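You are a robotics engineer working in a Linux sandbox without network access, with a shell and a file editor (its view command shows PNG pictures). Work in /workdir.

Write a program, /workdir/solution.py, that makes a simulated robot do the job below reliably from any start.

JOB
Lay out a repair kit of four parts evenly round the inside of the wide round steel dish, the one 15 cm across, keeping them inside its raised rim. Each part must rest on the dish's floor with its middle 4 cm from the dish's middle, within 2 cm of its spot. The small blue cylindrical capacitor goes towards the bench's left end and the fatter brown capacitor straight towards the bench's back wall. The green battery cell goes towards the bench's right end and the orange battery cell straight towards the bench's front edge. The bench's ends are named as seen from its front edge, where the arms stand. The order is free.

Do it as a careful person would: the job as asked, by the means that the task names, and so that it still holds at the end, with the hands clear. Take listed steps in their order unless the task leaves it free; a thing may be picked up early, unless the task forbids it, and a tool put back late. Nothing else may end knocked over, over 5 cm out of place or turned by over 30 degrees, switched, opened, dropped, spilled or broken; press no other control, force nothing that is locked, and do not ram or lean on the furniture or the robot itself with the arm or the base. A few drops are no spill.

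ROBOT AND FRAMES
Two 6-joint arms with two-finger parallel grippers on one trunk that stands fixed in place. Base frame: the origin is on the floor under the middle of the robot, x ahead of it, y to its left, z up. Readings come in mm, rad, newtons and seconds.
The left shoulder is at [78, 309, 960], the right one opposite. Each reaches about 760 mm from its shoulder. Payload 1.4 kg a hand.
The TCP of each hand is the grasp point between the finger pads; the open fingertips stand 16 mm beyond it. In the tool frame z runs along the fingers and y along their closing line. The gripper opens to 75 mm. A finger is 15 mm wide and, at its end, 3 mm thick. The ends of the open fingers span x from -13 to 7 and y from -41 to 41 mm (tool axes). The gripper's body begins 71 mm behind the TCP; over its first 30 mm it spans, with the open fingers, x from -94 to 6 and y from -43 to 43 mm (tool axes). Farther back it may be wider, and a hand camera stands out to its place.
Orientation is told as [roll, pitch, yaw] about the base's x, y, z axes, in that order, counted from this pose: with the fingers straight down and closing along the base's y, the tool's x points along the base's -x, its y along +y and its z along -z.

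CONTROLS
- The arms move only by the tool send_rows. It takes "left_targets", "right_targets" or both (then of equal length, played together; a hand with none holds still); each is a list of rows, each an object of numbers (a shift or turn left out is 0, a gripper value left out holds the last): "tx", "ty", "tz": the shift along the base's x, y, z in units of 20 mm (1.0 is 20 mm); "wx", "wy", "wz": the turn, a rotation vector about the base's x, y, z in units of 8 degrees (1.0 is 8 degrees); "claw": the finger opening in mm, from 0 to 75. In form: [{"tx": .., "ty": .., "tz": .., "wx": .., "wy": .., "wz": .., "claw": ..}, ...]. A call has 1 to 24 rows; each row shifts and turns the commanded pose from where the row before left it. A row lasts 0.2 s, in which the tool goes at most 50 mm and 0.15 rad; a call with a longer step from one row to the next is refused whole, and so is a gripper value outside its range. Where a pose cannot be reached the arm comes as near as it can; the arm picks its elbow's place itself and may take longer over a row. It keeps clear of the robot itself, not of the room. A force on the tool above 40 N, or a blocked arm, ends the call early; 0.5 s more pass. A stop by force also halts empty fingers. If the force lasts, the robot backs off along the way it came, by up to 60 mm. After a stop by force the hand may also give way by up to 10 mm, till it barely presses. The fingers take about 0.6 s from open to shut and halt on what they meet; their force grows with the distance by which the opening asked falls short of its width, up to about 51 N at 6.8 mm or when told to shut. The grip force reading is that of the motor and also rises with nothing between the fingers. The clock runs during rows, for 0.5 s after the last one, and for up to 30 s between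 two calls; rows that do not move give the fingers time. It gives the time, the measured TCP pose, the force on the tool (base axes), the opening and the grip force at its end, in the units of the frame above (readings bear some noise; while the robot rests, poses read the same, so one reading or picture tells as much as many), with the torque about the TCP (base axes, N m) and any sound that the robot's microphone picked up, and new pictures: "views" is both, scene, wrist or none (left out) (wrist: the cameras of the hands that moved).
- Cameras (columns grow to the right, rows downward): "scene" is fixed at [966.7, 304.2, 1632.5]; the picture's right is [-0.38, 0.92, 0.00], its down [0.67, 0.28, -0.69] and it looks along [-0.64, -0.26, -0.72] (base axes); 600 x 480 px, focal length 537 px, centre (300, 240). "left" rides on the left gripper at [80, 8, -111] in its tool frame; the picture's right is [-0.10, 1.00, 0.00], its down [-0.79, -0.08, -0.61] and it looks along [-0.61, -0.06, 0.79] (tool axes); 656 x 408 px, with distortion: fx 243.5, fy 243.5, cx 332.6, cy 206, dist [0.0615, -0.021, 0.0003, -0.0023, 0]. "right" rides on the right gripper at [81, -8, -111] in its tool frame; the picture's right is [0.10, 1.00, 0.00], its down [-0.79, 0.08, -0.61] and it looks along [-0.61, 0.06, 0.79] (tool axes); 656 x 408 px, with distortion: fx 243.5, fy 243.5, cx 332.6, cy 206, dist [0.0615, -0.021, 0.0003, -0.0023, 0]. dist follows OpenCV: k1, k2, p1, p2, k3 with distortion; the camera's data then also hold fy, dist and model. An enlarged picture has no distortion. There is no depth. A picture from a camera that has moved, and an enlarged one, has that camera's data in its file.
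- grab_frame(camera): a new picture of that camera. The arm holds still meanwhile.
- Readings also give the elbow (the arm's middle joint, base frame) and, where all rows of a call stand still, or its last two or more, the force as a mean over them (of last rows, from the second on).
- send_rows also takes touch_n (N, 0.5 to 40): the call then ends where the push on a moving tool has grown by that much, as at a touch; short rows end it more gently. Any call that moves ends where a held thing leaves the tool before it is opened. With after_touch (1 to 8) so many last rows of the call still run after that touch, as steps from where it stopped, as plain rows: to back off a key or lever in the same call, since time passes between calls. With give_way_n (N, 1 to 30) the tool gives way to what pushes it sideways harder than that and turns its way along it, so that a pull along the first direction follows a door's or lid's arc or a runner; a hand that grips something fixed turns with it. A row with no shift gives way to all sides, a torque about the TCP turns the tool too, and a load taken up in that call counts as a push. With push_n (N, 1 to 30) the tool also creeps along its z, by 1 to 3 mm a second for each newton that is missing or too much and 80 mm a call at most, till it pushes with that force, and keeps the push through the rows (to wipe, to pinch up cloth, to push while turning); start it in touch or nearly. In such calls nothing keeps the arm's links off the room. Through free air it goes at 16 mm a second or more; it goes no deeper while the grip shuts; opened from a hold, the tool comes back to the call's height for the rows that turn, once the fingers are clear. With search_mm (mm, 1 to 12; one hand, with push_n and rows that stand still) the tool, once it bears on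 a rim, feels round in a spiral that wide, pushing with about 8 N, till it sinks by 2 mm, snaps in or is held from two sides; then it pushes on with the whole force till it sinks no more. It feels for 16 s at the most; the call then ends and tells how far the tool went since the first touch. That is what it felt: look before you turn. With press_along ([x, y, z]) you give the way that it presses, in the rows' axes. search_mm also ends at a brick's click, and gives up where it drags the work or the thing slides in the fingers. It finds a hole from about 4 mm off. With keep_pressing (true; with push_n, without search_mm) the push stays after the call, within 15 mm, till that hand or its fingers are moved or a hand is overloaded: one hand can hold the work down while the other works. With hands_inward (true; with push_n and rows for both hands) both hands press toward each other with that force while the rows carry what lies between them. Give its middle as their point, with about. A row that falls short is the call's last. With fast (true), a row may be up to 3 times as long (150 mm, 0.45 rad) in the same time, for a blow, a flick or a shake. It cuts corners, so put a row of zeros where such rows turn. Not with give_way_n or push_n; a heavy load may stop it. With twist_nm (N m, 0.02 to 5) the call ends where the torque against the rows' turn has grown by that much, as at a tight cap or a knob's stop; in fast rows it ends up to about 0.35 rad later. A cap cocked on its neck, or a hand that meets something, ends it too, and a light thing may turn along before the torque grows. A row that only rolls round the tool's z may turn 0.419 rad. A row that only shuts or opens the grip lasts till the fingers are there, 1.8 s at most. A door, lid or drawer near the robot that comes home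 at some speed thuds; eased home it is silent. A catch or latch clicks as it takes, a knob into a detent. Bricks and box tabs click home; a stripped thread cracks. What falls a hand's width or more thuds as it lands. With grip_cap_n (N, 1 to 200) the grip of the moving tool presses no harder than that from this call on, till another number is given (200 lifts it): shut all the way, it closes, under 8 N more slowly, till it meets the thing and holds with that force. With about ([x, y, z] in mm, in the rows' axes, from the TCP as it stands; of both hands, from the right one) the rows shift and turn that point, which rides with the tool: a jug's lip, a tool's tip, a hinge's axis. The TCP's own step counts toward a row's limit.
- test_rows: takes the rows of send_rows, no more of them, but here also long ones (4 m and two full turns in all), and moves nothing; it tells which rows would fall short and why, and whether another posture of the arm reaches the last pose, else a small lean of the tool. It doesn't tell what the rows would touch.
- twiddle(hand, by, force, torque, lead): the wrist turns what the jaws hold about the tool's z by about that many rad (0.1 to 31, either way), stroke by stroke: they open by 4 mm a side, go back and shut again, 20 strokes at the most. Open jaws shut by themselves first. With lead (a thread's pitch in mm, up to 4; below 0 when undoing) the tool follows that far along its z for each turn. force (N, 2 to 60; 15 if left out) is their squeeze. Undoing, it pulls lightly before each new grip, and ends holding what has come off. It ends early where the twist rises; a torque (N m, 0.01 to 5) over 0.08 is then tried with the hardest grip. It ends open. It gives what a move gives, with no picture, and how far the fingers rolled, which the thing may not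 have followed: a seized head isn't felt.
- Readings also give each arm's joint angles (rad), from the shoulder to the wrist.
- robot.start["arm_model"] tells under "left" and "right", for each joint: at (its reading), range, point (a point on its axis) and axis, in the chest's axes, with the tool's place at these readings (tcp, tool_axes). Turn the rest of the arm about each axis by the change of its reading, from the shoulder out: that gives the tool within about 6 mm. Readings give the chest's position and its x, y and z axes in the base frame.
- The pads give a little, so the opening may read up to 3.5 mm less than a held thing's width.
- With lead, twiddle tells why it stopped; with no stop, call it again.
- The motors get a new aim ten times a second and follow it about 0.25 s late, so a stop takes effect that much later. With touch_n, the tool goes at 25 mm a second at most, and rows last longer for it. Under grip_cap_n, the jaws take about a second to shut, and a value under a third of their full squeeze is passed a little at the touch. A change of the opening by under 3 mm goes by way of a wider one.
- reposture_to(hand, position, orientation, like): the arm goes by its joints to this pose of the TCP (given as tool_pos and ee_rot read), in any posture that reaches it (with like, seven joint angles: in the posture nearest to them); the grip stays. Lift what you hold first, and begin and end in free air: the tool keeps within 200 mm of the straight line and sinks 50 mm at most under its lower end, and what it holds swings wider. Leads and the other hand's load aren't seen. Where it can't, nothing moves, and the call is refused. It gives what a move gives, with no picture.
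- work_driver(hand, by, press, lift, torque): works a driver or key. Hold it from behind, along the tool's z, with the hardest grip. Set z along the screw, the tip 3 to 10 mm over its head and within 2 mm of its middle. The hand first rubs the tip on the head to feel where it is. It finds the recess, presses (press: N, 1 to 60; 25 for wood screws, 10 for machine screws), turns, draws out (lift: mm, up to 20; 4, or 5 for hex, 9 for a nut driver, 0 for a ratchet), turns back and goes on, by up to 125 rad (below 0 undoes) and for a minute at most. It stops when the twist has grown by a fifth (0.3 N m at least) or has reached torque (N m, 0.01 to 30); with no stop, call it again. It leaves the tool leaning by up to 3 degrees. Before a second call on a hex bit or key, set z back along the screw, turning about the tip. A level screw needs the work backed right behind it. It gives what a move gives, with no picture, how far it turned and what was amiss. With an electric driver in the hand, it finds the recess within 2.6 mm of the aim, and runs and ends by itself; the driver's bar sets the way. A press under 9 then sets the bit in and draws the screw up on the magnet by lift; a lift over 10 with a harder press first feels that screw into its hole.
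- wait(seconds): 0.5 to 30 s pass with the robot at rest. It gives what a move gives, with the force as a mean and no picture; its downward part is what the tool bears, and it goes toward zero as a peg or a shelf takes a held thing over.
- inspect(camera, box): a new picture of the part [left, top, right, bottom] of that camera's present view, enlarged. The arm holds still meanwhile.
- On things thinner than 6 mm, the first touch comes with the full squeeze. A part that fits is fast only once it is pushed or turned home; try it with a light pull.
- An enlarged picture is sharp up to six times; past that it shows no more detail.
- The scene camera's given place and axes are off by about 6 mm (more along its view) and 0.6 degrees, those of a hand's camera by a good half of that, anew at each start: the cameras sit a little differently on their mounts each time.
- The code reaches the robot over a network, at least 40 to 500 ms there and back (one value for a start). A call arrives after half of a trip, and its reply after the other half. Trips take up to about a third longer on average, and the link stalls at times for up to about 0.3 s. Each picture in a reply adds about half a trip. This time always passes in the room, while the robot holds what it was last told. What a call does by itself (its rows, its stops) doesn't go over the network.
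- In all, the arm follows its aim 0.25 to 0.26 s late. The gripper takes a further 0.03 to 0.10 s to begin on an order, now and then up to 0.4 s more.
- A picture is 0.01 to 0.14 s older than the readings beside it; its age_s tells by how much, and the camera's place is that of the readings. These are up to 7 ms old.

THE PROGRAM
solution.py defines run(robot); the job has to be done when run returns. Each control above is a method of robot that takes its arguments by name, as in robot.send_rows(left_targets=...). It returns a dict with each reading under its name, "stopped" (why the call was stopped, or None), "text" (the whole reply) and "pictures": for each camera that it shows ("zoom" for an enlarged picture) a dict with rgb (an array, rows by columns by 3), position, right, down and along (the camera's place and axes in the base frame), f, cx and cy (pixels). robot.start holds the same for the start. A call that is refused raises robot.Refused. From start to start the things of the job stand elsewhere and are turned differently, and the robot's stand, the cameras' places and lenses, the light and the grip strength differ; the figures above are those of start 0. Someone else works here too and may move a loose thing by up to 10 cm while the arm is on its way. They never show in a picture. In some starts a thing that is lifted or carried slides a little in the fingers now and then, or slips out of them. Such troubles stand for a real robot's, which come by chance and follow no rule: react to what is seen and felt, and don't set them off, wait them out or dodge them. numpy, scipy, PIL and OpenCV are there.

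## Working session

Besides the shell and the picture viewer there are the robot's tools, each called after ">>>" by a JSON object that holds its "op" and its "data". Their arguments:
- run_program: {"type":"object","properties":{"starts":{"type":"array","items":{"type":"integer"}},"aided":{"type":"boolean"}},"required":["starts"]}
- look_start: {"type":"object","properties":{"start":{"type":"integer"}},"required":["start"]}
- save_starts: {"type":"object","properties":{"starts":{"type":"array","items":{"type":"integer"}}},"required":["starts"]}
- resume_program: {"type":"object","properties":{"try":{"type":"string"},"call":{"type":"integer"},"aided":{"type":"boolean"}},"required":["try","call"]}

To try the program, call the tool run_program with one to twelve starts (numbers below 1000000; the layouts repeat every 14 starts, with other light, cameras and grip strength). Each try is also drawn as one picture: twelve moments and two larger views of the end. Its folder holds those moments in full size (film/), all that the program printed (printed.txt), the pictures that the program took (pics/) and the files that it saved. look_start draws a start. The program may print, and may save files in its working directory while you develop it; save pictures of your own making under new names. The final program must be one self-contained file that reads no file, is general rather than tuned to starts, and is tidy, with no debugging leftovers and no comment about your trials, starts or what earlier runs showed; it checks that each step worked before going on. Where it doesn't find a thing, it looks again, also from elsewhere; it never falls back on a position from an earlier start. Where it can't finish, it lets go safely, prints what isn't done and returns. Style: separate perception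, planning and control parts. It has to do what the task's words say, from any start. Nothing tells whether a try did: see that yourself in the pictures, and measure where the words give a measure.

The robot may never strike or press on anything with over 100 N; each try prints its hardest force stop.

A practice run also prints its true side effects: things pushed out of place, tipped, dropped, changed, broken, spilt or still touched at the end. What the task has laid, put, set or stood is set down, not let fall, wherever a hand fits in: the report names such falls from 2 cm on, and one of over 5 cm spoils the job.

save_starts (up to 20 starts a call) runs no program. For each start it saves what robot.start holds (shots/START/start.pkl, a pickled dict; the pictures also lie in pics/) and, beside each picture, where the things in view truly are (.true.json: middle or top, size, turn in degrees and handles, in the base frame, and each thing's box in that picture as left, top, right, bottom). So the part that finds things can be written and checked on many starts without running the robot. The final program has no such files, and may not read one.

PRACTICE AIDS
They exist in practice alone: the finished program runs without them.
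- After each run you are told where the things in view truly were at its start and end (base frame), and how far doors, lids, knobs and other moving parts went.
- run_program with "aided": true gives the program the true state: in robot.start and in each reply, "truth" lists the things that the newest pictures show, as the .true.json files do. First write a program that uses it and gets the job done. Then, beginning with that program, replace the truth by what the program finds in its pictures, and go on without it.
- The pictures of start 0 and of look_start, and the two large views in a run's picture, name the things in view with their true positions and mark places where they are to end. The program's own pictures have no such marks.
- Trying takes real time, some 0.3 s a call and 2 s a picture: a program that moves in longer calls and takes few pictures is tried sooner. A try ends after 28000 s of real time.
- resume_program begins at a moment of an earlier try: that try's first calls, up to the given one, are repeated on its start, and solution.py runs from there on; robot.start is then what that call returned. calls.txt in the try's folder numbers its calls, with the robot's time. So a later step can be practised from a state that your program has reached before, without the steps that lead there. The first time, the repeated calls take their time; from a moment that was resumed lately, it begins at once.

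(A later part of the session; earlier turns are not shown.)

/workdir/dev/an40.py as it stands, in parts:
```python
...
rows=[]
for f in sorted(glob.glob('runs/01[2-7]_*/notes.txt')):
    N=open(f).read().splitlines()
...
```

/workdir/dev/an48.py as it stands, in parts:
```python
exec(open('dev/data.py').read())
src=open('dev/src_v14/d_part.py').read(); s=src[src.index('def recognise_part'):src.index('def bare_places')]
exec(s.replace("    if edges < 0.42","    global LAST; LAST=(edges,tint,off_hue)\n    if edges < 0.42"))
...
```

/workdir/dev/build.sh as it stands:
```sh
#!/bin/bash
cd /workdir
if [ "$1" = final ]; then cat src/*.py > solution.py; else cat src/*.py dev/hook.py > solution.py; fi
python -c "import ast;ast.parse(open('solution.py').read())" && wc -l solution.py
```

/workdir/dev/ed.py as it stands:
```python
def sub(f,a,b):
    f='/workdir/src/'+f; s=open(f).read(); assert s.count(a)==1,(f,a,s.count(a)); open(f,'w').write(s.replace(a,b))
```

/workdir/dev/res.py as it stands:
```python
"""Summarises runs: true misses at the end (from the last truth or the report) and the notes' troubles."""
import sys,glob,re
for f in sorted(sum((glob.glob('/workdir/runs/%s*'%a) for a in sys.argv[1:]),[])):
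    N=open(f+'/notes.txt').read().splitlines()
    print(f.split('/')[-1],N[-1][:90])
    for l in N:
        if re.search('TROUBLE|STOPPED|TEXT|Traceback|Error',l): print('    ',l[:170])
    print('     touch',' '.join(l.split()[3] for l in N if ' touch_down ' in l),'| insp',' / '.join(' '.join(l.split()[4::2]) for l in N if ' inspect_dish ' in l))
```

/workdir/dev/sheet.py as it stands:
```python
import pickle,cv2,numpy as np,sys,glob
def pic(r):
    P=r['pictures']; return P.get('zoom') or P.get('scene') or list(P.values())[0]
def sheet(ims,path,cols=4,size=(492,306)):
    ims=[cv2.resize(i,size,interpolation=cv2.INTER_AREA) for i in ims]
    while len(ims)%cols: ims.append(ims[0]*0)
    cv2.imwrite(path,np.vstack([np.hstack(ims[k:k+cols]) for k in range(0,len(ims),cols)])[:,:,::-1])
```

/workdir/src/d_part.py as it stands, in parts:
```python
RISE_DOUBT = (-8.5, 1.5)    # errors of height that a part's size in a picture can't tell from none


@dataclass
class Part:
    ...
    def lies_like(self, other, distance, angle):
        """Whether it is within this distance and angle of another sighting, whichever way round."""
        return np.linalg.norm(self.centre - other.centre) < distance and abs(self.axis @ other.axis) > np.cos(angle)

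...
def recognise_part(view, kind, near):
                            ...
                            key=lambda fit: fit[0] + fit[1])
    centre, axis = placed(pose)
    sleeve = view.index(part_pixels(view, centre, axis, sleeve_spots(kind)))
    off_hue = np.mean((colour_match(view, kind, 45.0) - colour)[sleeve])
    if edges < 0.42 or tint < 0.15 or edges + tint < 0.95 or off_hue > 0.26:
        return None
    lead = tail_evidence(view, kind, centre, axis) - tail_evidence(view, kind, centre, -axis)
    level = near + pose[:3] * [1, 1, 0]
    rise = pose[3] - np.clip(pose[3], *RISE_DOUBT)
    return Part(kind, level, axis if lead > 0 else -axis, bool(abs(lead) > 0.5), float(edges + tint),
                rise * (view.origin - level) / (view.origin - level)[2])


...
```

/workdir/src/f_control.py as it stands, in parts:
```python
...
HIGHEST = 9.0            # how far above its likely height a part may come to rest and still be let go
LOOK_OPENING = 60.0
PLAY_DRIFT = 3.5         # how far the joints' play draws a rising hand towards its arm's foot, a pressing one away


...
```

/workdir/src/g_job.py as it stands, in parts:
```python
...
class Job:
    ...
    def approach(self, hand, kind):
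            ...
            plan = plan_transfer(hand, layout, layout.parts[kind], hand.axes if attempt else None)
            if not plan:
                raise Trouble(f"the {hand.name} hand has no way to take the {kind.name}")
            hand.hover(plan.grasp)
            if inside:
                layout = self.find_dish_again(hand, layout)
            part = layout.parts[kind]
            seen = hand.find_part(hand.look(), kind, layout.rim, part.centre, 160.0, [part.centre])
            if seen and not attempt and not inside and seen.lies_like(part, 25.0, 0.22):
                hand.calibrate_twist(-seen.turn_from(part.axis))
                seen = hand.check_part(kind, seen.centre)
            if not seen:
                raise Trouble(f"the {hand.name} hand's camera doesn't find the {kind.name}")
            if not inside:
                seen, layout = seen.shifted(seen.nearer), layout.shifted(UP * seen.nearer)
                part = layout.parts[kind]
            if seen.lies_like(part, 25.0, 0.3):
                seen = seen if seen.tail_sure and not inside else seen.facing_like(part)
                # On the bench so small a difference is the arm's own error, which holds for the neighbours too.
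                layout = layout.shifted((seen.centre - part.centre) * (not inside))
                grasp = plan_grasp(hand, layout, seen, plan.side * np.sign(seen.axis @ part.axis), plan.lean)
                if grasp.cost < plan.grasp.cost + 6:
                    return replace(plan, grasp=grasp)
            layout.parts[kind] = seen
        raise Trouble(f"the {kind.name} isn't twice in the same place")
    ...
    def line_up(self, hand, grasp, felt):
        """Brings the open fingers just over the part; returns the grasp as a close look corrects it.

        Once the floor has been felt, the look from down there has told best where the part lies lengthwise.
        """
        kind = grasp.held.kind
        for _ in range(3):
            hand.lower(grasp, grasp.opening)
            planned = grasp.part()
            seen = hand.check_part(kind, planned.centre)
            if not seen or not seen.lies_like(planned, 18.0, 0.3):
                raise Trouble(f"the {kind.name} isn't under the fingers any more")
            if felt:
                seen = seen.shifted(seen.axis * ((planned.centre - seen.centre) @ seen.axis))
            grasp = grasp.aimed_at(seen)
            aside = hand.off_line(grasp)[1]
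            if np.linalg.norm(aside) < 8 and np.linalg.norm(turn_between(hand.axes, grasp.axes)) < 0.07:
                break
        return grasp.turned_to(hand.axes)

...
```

```bash
cd /workdir && cat dev/replay.py dev/load.py dev/ed.py; sed -n '/ora \[ 586/,$p' runs/017_start124/notes.txt | sed -n '30,75p' | cut -c1-170; grep -n -B12 -A12 'gre .*m1' runs/014_start110/notes.txt | sed -n '/find_camera_shift/,$p' | grep -A22 'find_camera_shift' | tail -24 | cut -c1-170
```

```text
"""Replays a run's own solution.py on its logged replies and dumps the views given to the perception functions."""
import sys,pickle,glob,cv2,numpy as np,types,os
def unpack(r):
    r=dict(r); r['pictures']={k:{**p,'rgb':cv2.imdecode(p['rgb'],1)} for k,p in r['pictures'].items()}; return r
def replay(folder,names):
    s,L=pickle.load(open(folder+'/log.pkl','rb'))
    src=open(folder+'/solution.py').read().split('# ---- development hooks')[0]
    m=types.ModuleType('sol'); sys.modules['sol']=m; exec(src,m.__dict__)
    class R:
        start=unpack(s); i=0
        class Refused(Exception): pass
        def __getattr__(self,n):
            def f(**kw):
                nm,k,r=L[R.i]; assert nm==n,(nm,n,R.i); R.i+=1; return unpack(r)
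            return f
    out=[]
    def plain(x):
        if isinstance(x,m.View): d=dict(x.__dict__); d['rgb']=cv2.imencode('.png',d['rgb'])[1]; d['hidden']=cv2.imencode('.png',d['hidden'])[1]; return ('View',d)
        if isinstance(x,m.Kind): return ('Kind',m.KIT.index(x))
        if isinstance(x,m.Part): return ('Part',m.KIT.index(x.kind),x.centre,x.axis,x.tail_sure)
        if isinstance(x,m.DishFit): return ('DishFit',x.rim,x.tilt,x.support)
        return x
    for n in names:
        def mk(n,f):
            def g(*a):
                r=f(*a); nm,kw,rep=L[R.i-1]
                out.append(dict(run=os.path.basename(folder),call=R.i,name=n,camera=kw.get('camera'),args=[plain(x) for x in a],result=plain(r),truth=rep.get('truth'))); return r
            return g
        if hasattr(m,n): setattr(m,n,mk(n,getattr(m,n)))
    try: m.run(R())
    except Exception as e: print('ended',repr(e)[:100])
    return out
if __name__=='__main__':
    os.makedirs('data',exist_ok=True)
    for f in sys.argv[1:]:
        o=replay(f.rstrip('/'),('recognise_part','recognise_held_part','find_dish')); pickle.dump(o,open('data/'+os.path.basename(f.rstrip('/'))+'.pkl','wb')); print(f,len(o))
import glob,sys,pickle,time,json
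sys.path.insert(0,'dev')
from sheet import *
exec(''.join(open(f).read() for f in sorted(glob.glob('src/*.py'))))
np.set_printoptions(suppress=True,linewidth=220,precision=1)
def rpy2R(r): return Rotation.from_euler('xyz',r).as_matrix()@FINGERS_DOWN
def draw_dish(v,fit,im=None):
    im=v.rgb.copy() if im is None else im
    if fit:
        px,n,vis=dish_outline(v.turned(fit.tilt),np.r_[fit.rim,0,0],60)
        for p in px[vis]: cv2.circle(im,tuple(np.rint(p).astype(int).tolist()),2,(255,0,0),-1)
    return im
def sub(f,a,b):
    f='/workdir/src/'+f; s=open(f).read(); assert s.count(a)==1,(f,a,s.count(a)); open(f,'w').write(s.replace(a,b))
219 t427 survey  blu 7 bro 5 gre 315 ora 4
221 t444 travel  | right [ 461.6 -278.1  942. ] [-91.  -3.  32.] o31.6
225 t446 recognise_part <gre [ 455.  -273.5  862.9] ax[-0.07, -1.0, -0.0] m1.39 1> 
225 t446 calibrate_twist  | right [ 461.6 -277.9  941.9] [-89.  -2.  32.] o31.6
226 t446 recognise_part <gre [ 455.6 -274.3  862.9] ax[-0.04, -1.0, -0.0] m1.79 1> 
226 t446 approach <side 1 lean 32 True <pose [ 454.5 -275.8  864.6] [-92.  -3.  32.] o31 c0.1>> 
227 t456 lower  | right [ 456.3 -275.7  888.6] [-91.  -3.  32.] o31.6
228 t456 recognise_part <gre [ 453.3 -255.6  853.9] ax[-0.01, -1.0, -0.0] m1.73 1> 
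229 t461 lower  | right [ 453.5 -266.5  884.6] [-91.  -4.  32.] o31.6
230 t461 recognise_part <gre [ 453.1 -251.9  853.9] ax[-0.01, -1.0, -0.0] m1.68 1> 
238 t474 touch_down 4.46 7.80 | right [ 455.6 -262.   869. ] [-91.  -2.  32.] o31.5
239 t474 recognise_part <gre [ 454.2 -258.3  858.1] ax[-0.03, -1.0, -0.0] m1.46 1> 
241 t480 lift_off  | right [ 455.7 -261.8  886. ] [-91.  -3.  32.] o31.6
242 t482 lower  | right [ 454.8 -265.4  887.8] [-91.  -3.  32.] o31.6
243 t482 recognise_part <gre [ 453.6 -262.7  858.1] ax[-0.02, -1.0, -0.0] m1.68 1> 
252 t496 touch_down -0.56 8.00 | right [ 455.7 -269.8  868.2] [-91.  -3.  33.] o31.5
253 t496 recognise_part <gre [ 454.3 -261.2  857.3] ax[-0.04, -1.0, -0.0] m1.28 1> 
254 t502 grip  | right [ 459.3 -268.9  867.8] [-91.  -1.  33.] o13.6
256 t505 lift_off  | right [ 458.3 -269.3  883.7] [-91.  -3.  33.] o13.6
257 t507 rise  | right [ 460.5 -269.6  941.9] [-91.  -4.  33.] o13.6
258 t512 travel  | right [507.   59.2 951.8] [-150.    4.   33.] o13.6
261 t514 find_dish <dish [504.3  99.8 911.6] tilt[ 0.   0.7 -0. ] s0.92> 
262 t519 lower  | right [495.3  59.6 910.3] [-150.    4.   30.] o13.6
270 t528 touch_down 0.74 7.80 | right [500.9  63.9 902.5] [-150.    4.   32.] o13.6
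273 t532 release  | right [499.4  62.  907.4] [-150.    4.   31.] o24.4
274 t534 lift_off  | right [501.2  64.3 930.1] [-150.    4.   32.] o24.4
275 t536 rise  | right [501.7  65.3 957.5] [-150.    4.   32.] o24.4
276 t538 travel  | right [445.9  40.  982.8] [-139.    0.   18.] o60.3
279 t540 find_dish <dish [510.2  97.5 909.9] tilt[ 0.1 -0.4 -0. ] s0.88> 
283 t545 recognise_part <blu [521.  136.3 888.1] ax[-1.0, 0.05, -0.0] m1.72 1> 
284 t545 recognise_part <bro [552.9  88.  889.6] ax[-0.12, 0.99, 0.0] m1.39 1> 
285 t545 recognise_part <gre [509.1  60.6 889.1] ax[-0.87, -0.49, -0.0] m1.63 1> 
286 t545 recognise_part <ora [473.8  99.4 889. ] ax[-0.16, 0.99, 0.0] m1.77 1> 
286 t545 inspect_dish  blu 5 bro 4 gre 5 ora 5
286 t545 rise  | left [ 223.7  437.  1022.4] [-140.   -0.   10.] o60.2
286 t545 rise  | right [446.1  39.8 986.8] [-139.    0.   19.] o60.3
287 t562 travel  | right [ 225.3 -438.7 1027.1] [141.   0.  10.] o60.3
288 t562 find_dish <dish [510.   85.6 887.3] tilt[ 0. -0. -0.] s0.96> 
289 t562 find_dish <dish [509.2  81.  883.5] tilt[ 0. -0. -0.] s0.93> 
289 t562 survey  blu 5 bro 4 gre 5 ora 5
290 t570 travel  | left [481.8  91.4 993.1] [154.   0.  21.] o60.2
293 t573 find_dish <dish [509.8  77.9 896.7] tilt[-0.  -0.5 -0. ] s0.78> 
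297 t578 recognise_part <blu [519.4 115.6 875. ] ax[-1.0, 0.06, 0.0] m1.82 1> 
298 t578 recognise_part <bro [553.2  67.7 876.5] ax[-0.17, 0.99, 0.0] m1.36 1> 
299 t578 recognise_part <gre [511.8  40.4 875.9] ax[-0.86, -0.5, -0.0] m1.74 1> 
300 t578 recognise_part <ora [472.9  77.7 875.8] ax[0.22, -0.97, -0.0] m1.73 1> 
--
80-135 t230 find_camera_shift [-3.2  0.2  3. ] 1.00 
81-138 t234 find_dish <dish [513.5 100.7 911.9] tilt[-4.5  2.1 -0. ] s0.78> 
82-139 t240 travel  | right [ 460.1 -269.3  953.2] [-91.   0.  32.] o31.1
83-143 t242 recognise_part  
84:144 t242 recognise_part <gre [ 455.9 -282.7  877. ] ax[-0.06, -1.0, -0.0] m1.81 1> 
85-145 t248 travel  | right [ 454.  -295.9  937.1] [-93.  -0.  32.] o31.1
86:149 t250 recognise_part <gre [ 456.1 -276.3  863.9] ax[-0.07, -1.0, -0.0] m1.68 1> 
87-149 t250 approach <side 1 lean 32 True <pose [ 455.4 -280.1  868.2] [-94.   0.  32.] o31 c0.0>> 
88-150 t255 lower  | right [ 457.2 -283.1  893.9] [-94.   1.  32.] o31.1
89:151 t255 recognise_part <gre [ 454.9 -257.6  858. ] ax[-0.06, -1.0, -0.0] m1.69 1> 
90-152 t259 lower  | right [ 453.8 -268.8  889.2] [-94.  -0.  32.] o31.1
91:153 t259 recognise_part <gre [ 454.7 -253.8  858. ] ax[-0.04, -1.0, -0.0] m1.68 1> 
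92-164 t274 touch_down 0.59 8.20 | right [ 455.4 -265.2  868.8] [-93.   1.  32.] o30.8
93:165 t274 recognise_part <gre [ 454.6 -251.4  858.4] ax[-0.07, -1.0, -0.0] m1.55 1> 
94-166 t279 grip  | right [ 457.1 -265.2  868.7] [-93.   1.  32.] o13.0
95-168 t282 lift_off  | right [ 455.4 -264.4  884.2] [-93.  -0.  32.] o13.0
96-170 t285 rise  | right [ 456.5 -264.6  950.1] [-93.  -1.  32.] o13.0
97-172 t292 travel  | right [502.2  55.8 956.1] [160. -12.  32.] o13.0
98-175 t294 find_dish <dish [508.7  98.8 914.2] tilt[-2.2  1.5 -0. ] s0.92> 
99-176 t297 lower  | right [494.   54.9 916.9] [160.  -7.  31.] o13.0
100-189 t312 touch_down -4.13 8.40 | right [501.3  64.1 900.7] [160.  -9.  33.] o13.0
101-192 t316 release  | right [500.6  64.1 901.6] [160.  -9.  32.] o23.8
102-193 t318 lift_off  | right [498.4  61.  915.5] [160.  -8.  32.] o23.8
```

```bash
cd /workdir && python - <<'E'
import sys; sys.path.insert(0,'dev')
from ed import sub
sub('d_part.py',"""RISE_DOUBT = (-8.5, 1.5)    # errors of height that a part's size in a picture can't tell from none
""","""RISE_DOUBT = (-8.5, 1.5)    # errors of height that a part's size in a picture can't tell from none
DEEPEST_BY_SIZE = 7.0       # how far one picture may lower a part; the rest is left to the touch
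""")
sub('d_part.py',"    rise = pose[3] - np.clip(pose[3], *RISE_DOUBT)\n","    rise = max(pose[3] - np.clip(pose[3], *RISE_DOUBT), -DEEPEST_BY_SIZE)\n")
sub('f_control.py',"LOOK_OPENING = 60.0\n","LOOK_OPENING = 60.0\nARM_ERROR = 25.0         # how far from its known place the arm's own errors can make a part appear\n")
sub('g_job.py',"seen.lies_like(part, 25.0, 0.22)","seen.lies_like(part, ARM_ERROR, 0.22)")
sub('g_job.py',"seen.lies_like(part, 25.0, 0.3)","seen.lies_like(part, ARM_ERROR, 0.3)")
sub('g_job.py',"seen.lies_like(planned, 18.0, 0.3)","seen.lies_like(planned, ARM_ERROR, 0.3)")
E
dev/build.sh; diff <(cat src/*.py) dev/final_016.py; python -c "print([(s,s%14) for s in (152,166,180,194,208,161,163,175)])"
```

```text
1550 solution.py
297d296
< DEEPEST_BY_SIZE = 7.0       # how far one picture may lower a part; the rest is left to the touch
487c486
<     rise = max(pose[3] - np.clip(pose[3], *RISE_DOUBT), -DEEPEST_BY_SIZE)
---
>     rise = pose[3] - np.clip(pose[3], *RISE_DOUBT)
801d799
< ARM_ERROR = 25.0         # how far from its known place the arm's own errors can make a part appear
1349c1347
<             if seen and not attempt and not inside and seen.lies_like(part, ARM_ERROR, 0.22):
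---
>             if seen and not attempt and not inside and seen.lies_like(part, 25.0, 0.22):
1357c1355
<             if seen.lies_like(part, ARM_ERROR, 0.3):
---
>             if seen.lies_like(part, 25.0, 0.3):
1384c1382
<             if not seen or not seen.lies_like(planned, ARM_ERROR, 0.3):
---
>             if not seen or not seen.lies_like(planned, 18.0, 0.3):
[(152, 12), (166, 12), (180, 12), (194, 12), (208, 12), (161, 7), (163, 9), (175, 7)]
```

>>> {"op": "run_program", "data": {"starts": [152,166,180,194,161,163,175,158]}}

```text
start 152: the program ran to its end; ended at 623 s after 402 calls; force stops 0; side effects: none; picture: runs/018_start152/film.png
truly, at the start (base frame, mm): capacitor middle [466.0, 269.0, 856.0], turned -90.0 degrees; steel parts dish middle [508.0, 83.0, 871.0], turned -90.0 degrees; capacitor middle [591.0, 317.0, 858.0], turned -90.0 degrees; battery cell middle [455.0, -265.0, 857.0], turned -90.0 degrees; battery cell middle [583.0, -256.0, 857.0], turned -90.0 degrees; windowed chip middle [653.0, 528.0, 859.0], turned -92.0 degrees; spare memory chip middle [652.0, 585.0, 858.0], turned -95.0 degrees; blue wiping cloth middle [474.0, 828.0, 851.0]
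truly, at the end (base frame, mm): capacitor middle [504.0, 122.0, 870.0], turned -180.0 degrees; steel parts dish middle [508.0, 83.0, 871.0], turned -90.0 degrees; capacitor middle [545.0, 84.0, 872.0], turned 98.0 degrees; battery cell middle [507.0, 42.0, 871.0], turned 178.0 degrees; battery cell middle [470.0, 74.0, 871.0], turned -118.0 degrees; red test probe middle [634.0, -316.0, 856.0], turned -90.0 degrees
truly, parts that move: colour trimmer turns from 0 (shut) to 240 (open) degrees: 40 at the start, 40 to 40 on the way, 40 at the end; test key slides from 0 (shut) to 2 (open) mm: -0 at the start, -0 to -0 on the way, -0 at the end; tester socket lever turns from 0 (shut) to 85 (open) degrees: 0 at the start, 0 to 0 on the way, 0 at the end
All four parts lie on their spots.
calls 402 time 621.0 cpu 171

start 166: the program ran to its end; ended at 711 s after 362 calls; force stops 0; side effects: none; picture: runs/018_start166/film.png
truly, at the start (base frame, mm): capacitor middle [466.0, 269.0, 856.0], turned -90.0 degrees; steel parts dish middle [508.0, 83.0, 871.0], turned -90.0 degrees; capacitor middle [591.0, 317.0, 858.0], turned -90.0 degrees; battery cell middle [455.0, -265.0, 857.0], turned -90.0 degrees; battery cell middle [583.0, -256.0, 857.0], turned -90.0 degrees; windowed chip middle [653.0, 528.0, 859.0], turned -92.0 degrees; spare memory chip middle [652.0, 585.0, 858.0], turned -95.0 degrees
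truly, at the end (base frame, mm): capacitor middle [505.0, 123.0, 870.0], turned 178.0 degrees; steel parts dish middle [508.0, 83.0, 871.0], turned -90.0 degrees; capacitor middle [546.0, 85.0, 872.0], turned 99.0 degrees; battery cell middle [504.0, 44.0, 871.0], turned 168.0 degrees; battery cell middle [467.0, 84.0, 871.0], turned -118.0 degrees; red test probe middle [634.0, -316.0, 856.0], turned -90.0 degrees
truly, parts that move: test key slides from 0 (shut) to 2 (open) mm: -0 at the start, -0 to -0 on the way, -0 at the end; tester socket lever turns from 0 (shut) to 85 (open) degrees: 0 at the start, 0 to 0 on the way, 0 at the end; colour trimmer turns from 0 (shut) to 240 (open) degrees: 40 at the start, 40 to 40 on the way, 40 at the end; eraser timer dial turns from 0 (shut) to 270 (open) degrees: 0 at the start, 0 to 0 on the way, 0 at the end
All four parts lie on their spots.
calls 362 time 707.8 cpu 164

start 180: the program ran to its end; ended at 545 s after 290 calls; force stops 0; side effects: none; picture: runs/018_start180/film.png
truly, at the start (base frame, mm): capacitor middle [466.0, 269.0, 856.0], turned -90.0 degrees; steel parts dish middle [508.0, 83.0, 871.0], turned -90.0 degrees; capacitor middle [591.0, 317.0, 858.0], turned -90.0 degrees; battery cell middle [455.0, -265.0, 857.0], turned -90.0 degrees; battery cell middle [583.0, -256.0, 857.0], turned -90.0 degrees; windowed chip middle [653.0, 528.0, 859.0], turned -92.0 degrees; spare memory chip middle [652.0, 585.0, 858.0], turned -95.0 degrees; blue wiping cloth middle [474.0, 828.0, 851.0]
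truly, at the end (base frame, mm): capacitor middle [508.0, 124.0, 870.0], turned 176.0 degrees; steel parts dish middle [508.0, 83.0, 871.0], turned -90.0 degrees; capacitor middle [549.0, 77.0, 872.0], turned -82.0 degrees; battery cell middle [499.0, 43.0, 871.0], turned -169.0 degrees; battery cell middle [469.0, 74.0, 871.0], turned -98.0 degrees; red test probe middle [634.0, -316.0, 856.0], turned -90.0 degrees
truly, parts that move: colour trimmer turns from 0 (shut) to 240 (open) degrees: 40 at the start, 40 to 40 on the way, 40 at the end; test key slides from 0 (shut) to 2 (open) mm: -0 at the start, -0 to -0 on the way, -0 at the end; tester socket lever turns from 0 (shut) to 85 (open) degrees: 0 at the start, 0 to 0 on the way, 0 at the end
All four parts lie on their spots.
calls 290 time 543.1 cpu 136

start 194: the program ran to its end; ended at 624 s after 382 calls; force stops 0; side effects: none; picture: runs/018_start194/film.png
truly, at the start (base frame, mm): capacitor middle [466.0, 269.0, 856.0], turned -90.0 degrees; steel parts dish middle [508.0, 83.0, 871.0], turned -90.0 degrees; capacitor middle [591.0, 317.0, 858.0], turned -90.0 degrees; battery cell middle [455.0, -265.0, 857.0], turned -90.0 degrees; battery cell middle [583.0, -256.0, 857.0], turned -90.0 degrees; windowed chip middle [653.0, 528.0, 859.0], turned -92.0 degrees
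truly, at the end (base frame, mm): capacitor middle [508.0, 122.0, 870.0], turned 178.0 degrees; steel parts dish middle [508.0, 83.0, 871.0], turned -90.0 degrees; capacitor middle [549.0, 82.0, 872.0], turned 98.0 degrees; battery cell middle [507.0, 41.0, 871.0], turned 178.0 degrees; battery cell middle [468.0, 79.0, 871.0], turned -116.0 degrees
truly, parts that move: colour trimmer turns from 0 (shut) to 240 (open) degrees: 40 at the start, 40 to 40 on the way, 40 at the end; test key slides from 0 (shut) to 2 (open) mm: -0 at the start, -0 to -0 on the way, -0 at the end; tester socket lever turns from 0 (shut) to 85 (open) degrees: 0 at the start, 0 to 0 on the way, 0 at the end
All four parts lie on their spots.
calls 382 time 622.4 cpu 168

start 161: the program ran to its end; ended at 506 s after 276 calls; force stops 0; side effects: none; picture: runs/018_start161/film.png
truly, at the start (base frame, mm): capacitor middle [380.0, 174.0, 856.0], turned -90.0 degrees; steel parts dish middle [428.0, -138.0, 871.0], turned -90.0 degrees; capacitor middle [498.0, 310.0, 858.0], turned -90.0 degrees; battery cell middle [441.0, -365.0, 857.0], turned -90.0 degrees; battery cell middle [524.0, -376.0, 857.0], turned -90.0 degrees; tester socket lever middle [685.0, 339.0, 901.0], turned to 0.0 degrees (shut 0.0, open 85.0); windowed chip middle [653.0, 428.0, 859.0], turned -92.0 degrees; test key middle [692.0, 280.0, 878.0], slid to -0.0 (shut 0.0, open 2.0); spare memory chip middle [652.0, 485.0, 858.0], turned -95.0 degrees; chip tray middle [672.0, 450.0, 854.0], turned -90.0 degrees; windowed chip middle [691.0, 428.0, 859.0], turned -87.0 degrees; memory chip tester middle [718.0, 310.0, 872.0], turned -90.0 degrees
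truly, at the end (base frame, mm): capacitor middle [429.0, -101.0, 870.0], turned 9.0 degrees; steel parts dish middle [428.0, -138.0, 871.0], turned -90.0 degrees; capacitor middle [470.0, -144.0, 872.0], turned -71.0 degrees; battery cell middle [427.0, -178.0, 871.0], turned 172.0 degrees; battery cell middle [389.0, -137.0, 871.0], turned 92.0 degrees; red test probe middle [634.0, -416.0, 856.0], turned -90.0 degrees
truly, parts that move: tester socket lever turns from 0 (shut) to 85 (open) degrees: 0 at the start, 0 to 0 on the way, 0 at the end; test key slides from 0 (shut) to 2 (open) mm: -0 at the start, -0 to -0 on the way, -0 at the end; eraser timer dial turns from 0 (shut) to 270 (open) degrees: 0 at the start, 0 to 0 on the way, 0 at the end; colour trimmer turns from 0 (shut) to 240 (open) degrees: 40 at the start, 40 to 40 on the way, 40 at the end
All four parts lie on their spots.
calls 276 time 503.4 cpu 125

start 163: the program ran to its end; ended at 652 s after 415 calls; force stops 0; side effects: none; picture: runs/018_start163/film.png
truly, at the start (base frame, mm): capacitor middle [555.0, 286.0, 856.0], turned -90.0 degrees; steel parts dish middle [555.0, 69.0, 871.0], turned -90.0 degrees; capacitor middle [615.0, 393.0, 858.0], turned -90.0 degrees; battery cell middle [554.0, -290.0, 857.0], turned -90.0 degrees; battery cell middle [581.0, -276.0, 857.0], turned -90.0 degrees; blue wiping cloth middle [523.0, 778.0, 851.0]
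truly, at the end (base frame, mm): capacitor middle [557.0, 110.0, 870.0], turned 0.0 degrees; steel parts dish middle [555.0, 69.0, 871.0], turned -90.0 degrees; capacitor middle [591.0, 69.0, 872.0], turned 109.0 degrees; battery cell middle [560.0, 32.0, 871.0], turned 179.0 degrees; battery cell middle [510.0, 72.0, 871.0], turned 98.0 degrees
truly, parts that move: test key slides from 0 (shut) to 2 (open) mm: -0 at the start, -0 to -0 on the way, -0 at the end; tester socket lever turns from 0 (shut) to 85 (open) degrees: 0 at the start, 0 to 0 on the way, 0 at the end; colour trimmer turns from 0 (shut) to 240 (open) degrees: 40 at the start, 40 to 40 on the way, 40 at the end; eraser timer dial turns from 0 (shut) to 270 (open) degrees: 0 at the start, 0 to 0 on the way, 0 at the end
All four parts lie on their spots.
calls 415 time 650.6 cpu 202

start 175: the program ran to its end; ended at 515 s after 296 calls; force stops 0; side effects: none; picture: runs/018_start175/film.png
truly, at the start (base frame, mm): capacitor middle [380.0, 174.0, 856.0], turned -90.0 degrees; steel parts dish middle [428.0, -138.0, 871.0], turned -90.0 degrees; capacitor middle [498.0, 310.0, 858.0], turned -90.0 degrees; battery cell middle [441.0, -365.0, 857.0], turned -90.0 degrees; battery cell middle [524.0, -376.0, 857.0], turned -90.0 degrees; tester socket lever middle [685.0, 339.0, 901.0], turned to 0.0 degrees (shut 0.0, open 85.0); windowed chip middle [653.0, 428.0, 859.0], turned -92.0 degrees; red test probe middle [634.0, -416.0, 856.0], turned -90.0 degrees; test key middle [692.0, 280.0, 878.0], slid to -0.0 (shut 0.0, open 2.0); red banana plug middle [666.0, -395.0, 855.0], turned 63.0 degrees; spare memory chip middle [652.0, 485.0, 858.0], turned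 -95.0 degrees; chip tray middle [672.0, 450.0, 854.0], turned -90.0 degrees; windowed chip middle [691.0, 428.0, 859.0], turned -87.0 degrees; memory chip tester middle [718.0, 310.0, 872.0], turned -90.0 degrees
truly, at the end (base frame, mm): capacitor middle [429.0, -99.0, 870.0], turned 0.0 degrees; steel parts dish middle [428.0, -138.0, 871.0], turned -90.0 degrees; capacitor middle [468.0, -143.0, 872.0], turned -70.0 degrees; battery cell middle [429.0, -178.0, 871.0], turned -180.0 degrees; battery cell middle [387.0, -138.0, 871.0], turned 102.0 degrees; red test probe middle [634.0, -416.0, 856.0], turned -90.0 degrees
truly, parts that move: tester socket lever turns from 0 (shut) to 85 (open) degrees: 0 at the start, 0 to 0 on the way, 0 at the end; test key slides from 0 (shut) to 2 (open) mm: -0 at the start, -0 to -0 on the way, -0 at the end; eraser timer dial turns from 0 (shut) to 270 (open) degrees: 0 at the start, 0 to 0 on the way, 0 at the end; colour trimmer turns from 0 (shut) to 240 (open) degrees: 40 at the start, 40 to 40 on the way, 40 at the end; top tool cabinet drawer slides from 0 (shut) to 335 (open) mm: 0 at the start, 0 to 0 on the way, 0 at the end
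All four parts lie on their spots.
calls 296 time 512.3 cpu 129

start 158: the program ran to its end; ended at 412 s after 271 calls; force stops 0; side effects: none; picture: runs/018_start158/film.png
truly, at the start (base frame, mm): capacitor middle [508.0, 259.0, 856.0], turned -90.0 degrees; steel parts dish middle [477.0, 76.0, 871.0], turned -90.0 degrees; capacitor middle [549.0, 244.0, 858.0], turned -90.0 degrees; battery cell middle [407.0, -265.0, 857.0], turned -90.0 degrees; battery cell middle [570.0, -247.0, 857.0], turned -90.0 degrees; windowed chip middle [653.0, 528.0, 859.0], turned -92.0 degrees; spare memory chip middle [652.0, 585.0, 858.0], turned -95.0 degrees
truly, at the end (base frame, mm): capacitor middle [477.0, 116.0, 870.0], turned 11.0 degrees; steel parts dish middle [477.0, 76.0, 871.0], turned -90.0 degrees; capacitor middle [518.0, 72.0, 872.0], turned -79.0 degrees; battery cell middle [473.0, 34.0, 871.0], turned 161.0 degrees; battery cell middle [436.0, 78.0, 871.0], turned -90.0 degrees
truly, parts that move: colour trimmer turns from 0 (shut) to 240 (open) degrees: 40 at the start, 40 to 40 on the way, 40 at the end; test key slides from 0 (shut) to 2 (open) mm: -0 at the start, -0 to -0 on the way, -0 at the end; tester socket lever turns from 0 (shut) to 85 (open) degrees: 0 at the start, 0 to 0 on the way, 0 at the end; top tool cabinet drawer slides from 0 (shut) to 335 (open) mm: 0 at the start, 0 to 0 on the way, 0 at the end
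All four parts lie on their spots.
calls 271 time 410.5 cpu 130
```

```bash
cd /workdir && cat dev/miss.py; python dev/miss.py <<'E'
152 504 122 508 83 545 84 507 42 470 74
166 505 123 508 83 546 85 504 44 467 84
180 508 124 508 83 549 77 499 43 469 74
194 508 122 508 83 549 82 507 41 468 79
161 429 -101 428 -138 470 -144 427 -178 389 -137
163 557 110 555 69 591 69 560 32 510 72
175 429 -99 428 -138 468 -143 429 -178 387 -138
158 477 116 477 76 518 72 473 34 436 78
E
python dev/res.py 018; python dev/an40.py | tail -1; sed -i 's/01\[2-7\]_/018_/' dev/an40.py; python dev/an40.py
```

```text
import sys,numpy as np
# rows: start, blue, dish, brown, green, orange (x y each)
for l in sys.stdin:
    if not l.strip(): continue
    n,*v=map(float,l.split()); b,d,br,g,o=np.reshape(v,(5,2))
    print(int(n),np.round([np.linalg.norm(p-d-s) for p,s in((b,(0,40)),(br,(40,0)),(g,(0,-40)),(o,(-40,0)))],1))
152 [4.1 3.2 1.4 9.2]
166 [3.  2.8 4.1 1.4]
180 [1.  6.1 9.  9.1]
194 [1.  1.4 2.2 4. ]
161 [3.2 6.3 1.  1.4]
163 [2.2 4.  5.8 5.8]
175 [1.4 5.  1.  1. ]
158 [0.  4.1 4.5 2.2]
018_start152 402 t621 survey  blu 2 bro 1 gre 4 ora 11
     touch -5.08 2.04 -1.70 -0.76 -6.97 1.01 1.18 0.18 2.67 1.52 7.48 -0.46 -3.80 | insp 2 241 314 359 / 2 1 314 359 / 4 3 13 359 / 1 1 3 359 / 1 1 1 8 / 2 1 4 11
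018_start158 271 t410 survey  blu 2 bro 2 gre 4 ora 2
     touch 0.17 2.36 0.86 -0.49 -2.58 2.69 2.37 -1.85 | insp 1 174 309 348 / 1 5 310 348 / 3 2 4 347 / 2 1 3 3 / 2 2 4 2
018_start161 276 t503 survey  blu 3 bro 3 gre 1 ora 2
     touch 0.80 -1.30 -1.55 0.31 -1.14 -0.51 1.47 -0.61 | insp 4 456 188 275 / 4 3 188 275 / 3 3 1 275 / 3 3 1 2 / 3 3 1 2
018_start163 415 t651 survey  blu 3 bro 3 gre 8 ora 5
     touch 3.57 2.17 -1.33 2.33 -3.16 1.17 1.54 1.16 3.58 4.42 3.41 1.41 | insp 3 328 322 352 / 3 3 322 353 / 2 3 11 353 / 2 3 11 11 / 2 2 13 12 / 1 3 9 12 / 1 2 9 5 / 3 3 8 5
018_start166 362 t708 survey  blu 1 bro 2 gre 2 ora 1
     touch -5.31 -0.33 0.83 -1.51 1.38 6.15 5.59 2.10 5.07 -2.63 0.40 | insp 1 240 314 358 / 2 2 314 358 / 3 3 9 358 / 1 2 11 3 / 2 2 13 1 / 0 1 1 1 / 1 2 2 1
018_start175 296 t512 survey  blu 3 bro 2 gre 3 ora 1
     touch -3.83 2.16 -0.62 2.66 2.09 -6.11 -0.47 0.88 -0.01 | insp 281 2 187 274 / 2 2 187 274 / 2 2 187 1 / 2 2 3 1 / 3 2 3 1
018_start180 290 t543 survey  blu 1 bro 3 gre 7 ora 10
     touch -4.89 -0.81 4.17 -0.21 -11.67 1.60 0.55 7.03 -3.27 | insp 1 241 315 359 / 1 3 315 359 / 5 5 11 359 / 4 5 11 6 / 1 3 7 10
018_start194 382 t622 survey  blu 5 bro 6 gre 3 ora 5
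     touch -5.02 2.97 -1.04 -0.31 -5.19 -0.41 0.70 2.24 3.73 7.85 0.79 -2.28 | insp 2 241 315 360 / 4 5 315 359 / 5 6 15 360 / 2 4 3 360 / 5 4 1 3 / 5 6 3 5
171 felt-prior [-18.6   -9.08  -6.2   -1.2    2.4    5.     6.8 ] felt-corr [-7.9  -6.76 -5.3  -1.2   1.9   5.04  6.9 ]
018_start152 bro left steps [] corr 5.7 felt 2.1 
018_start152 gre right steps [-7.0] corr -14.0 felt -20.2 
018_start158 blu left steps [] corr -2.1 felt -2.1 
018_start158 gre right steps [] corr -6.2 felt -8.8 
018_start161 blu left steps [] corr -6.8 felt -6.2 
018_start163 blu left steps [] corr -5.5 felt -2.7 
018_start163 bro left steps [] corr 8.0 felt 4.4 
018_start166 bro left steps [] corr 3.0 felt 2.0 
018_start166 gre right steps [-7.0] corr -14.0 felt -12.9 
018_start175 bro left steps [] corr -3.3 felt -8.0 
018_start175 ora right steps [] corr 4.8 felt -1.7 
018_start180 gre right steps [-7.0] corr -14.0 felt -24.8 
018_start194 bro left steps [] corr 4.8 felt 2.0 
018_start194 gre right steps [-7.0] corr -14.0 felt -19.8 
37 felt-prior [-24.8   -21.488 -10.44   -0.1     4.4     5.956   6.1  ] felt-corr [-10.8    -7.704  -5.56   -0.1     3.44    5.756   5.9  ]
```

```bash
cd /workdir && dev/build.sh final && cp solution.py dev/final_019.py && md5sum solution.py && awk 'length>120' solution.py | wc -l; grep -n -i -E "open\(|pickle|truth|start ?[0-9]|trial|debug" solution.py | head; python -m pyflakes solution.py 2>&1 | head; python -c "
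import random; random.seed(5)
s=[random.randrange(20,70000)*14+k for k in list(range(14))+[0,1,3,5,7,9,10,11,12,13]]; print(s[:12]); print(s[12:])"
```

```text
1494 solution.py
c5c12a42310005de07d3a7d5bc77018f  solution.py
0
206:        trials = np.repeat(poses, 800 * len(pitch) // len(poses), 0)
207:        trials = np.clip(trials + width * pitch * random.normal(size=trials.shape), lowest, highest)
208:        poses = best_poses(rate, np.vstack([poses, trials]), keep)
474:        poses = best_poses(lambda trials: weights @ coarse(*placed(trials)), poses, 100)
475:        poses = narrow_down(lambda trials: weights @ fine(*placed(trials)), poses, pitch, -limits, limits)
523:        trials = shift + grid(steps, steps, steps)
524:        shift = trials[np.argmax(contrast(trials, gap).mean(1))]
python3.13: No module named pyflakes
[469014, 658183, 972904, 53497, 854704, 457287, 95430, 288099, 208020, 682523, 861024, 452743]
[698976, 187403, 457800, 24333, 397981, 749243, 513135, 334399, 714906, 293157, 132284, 254925]
```

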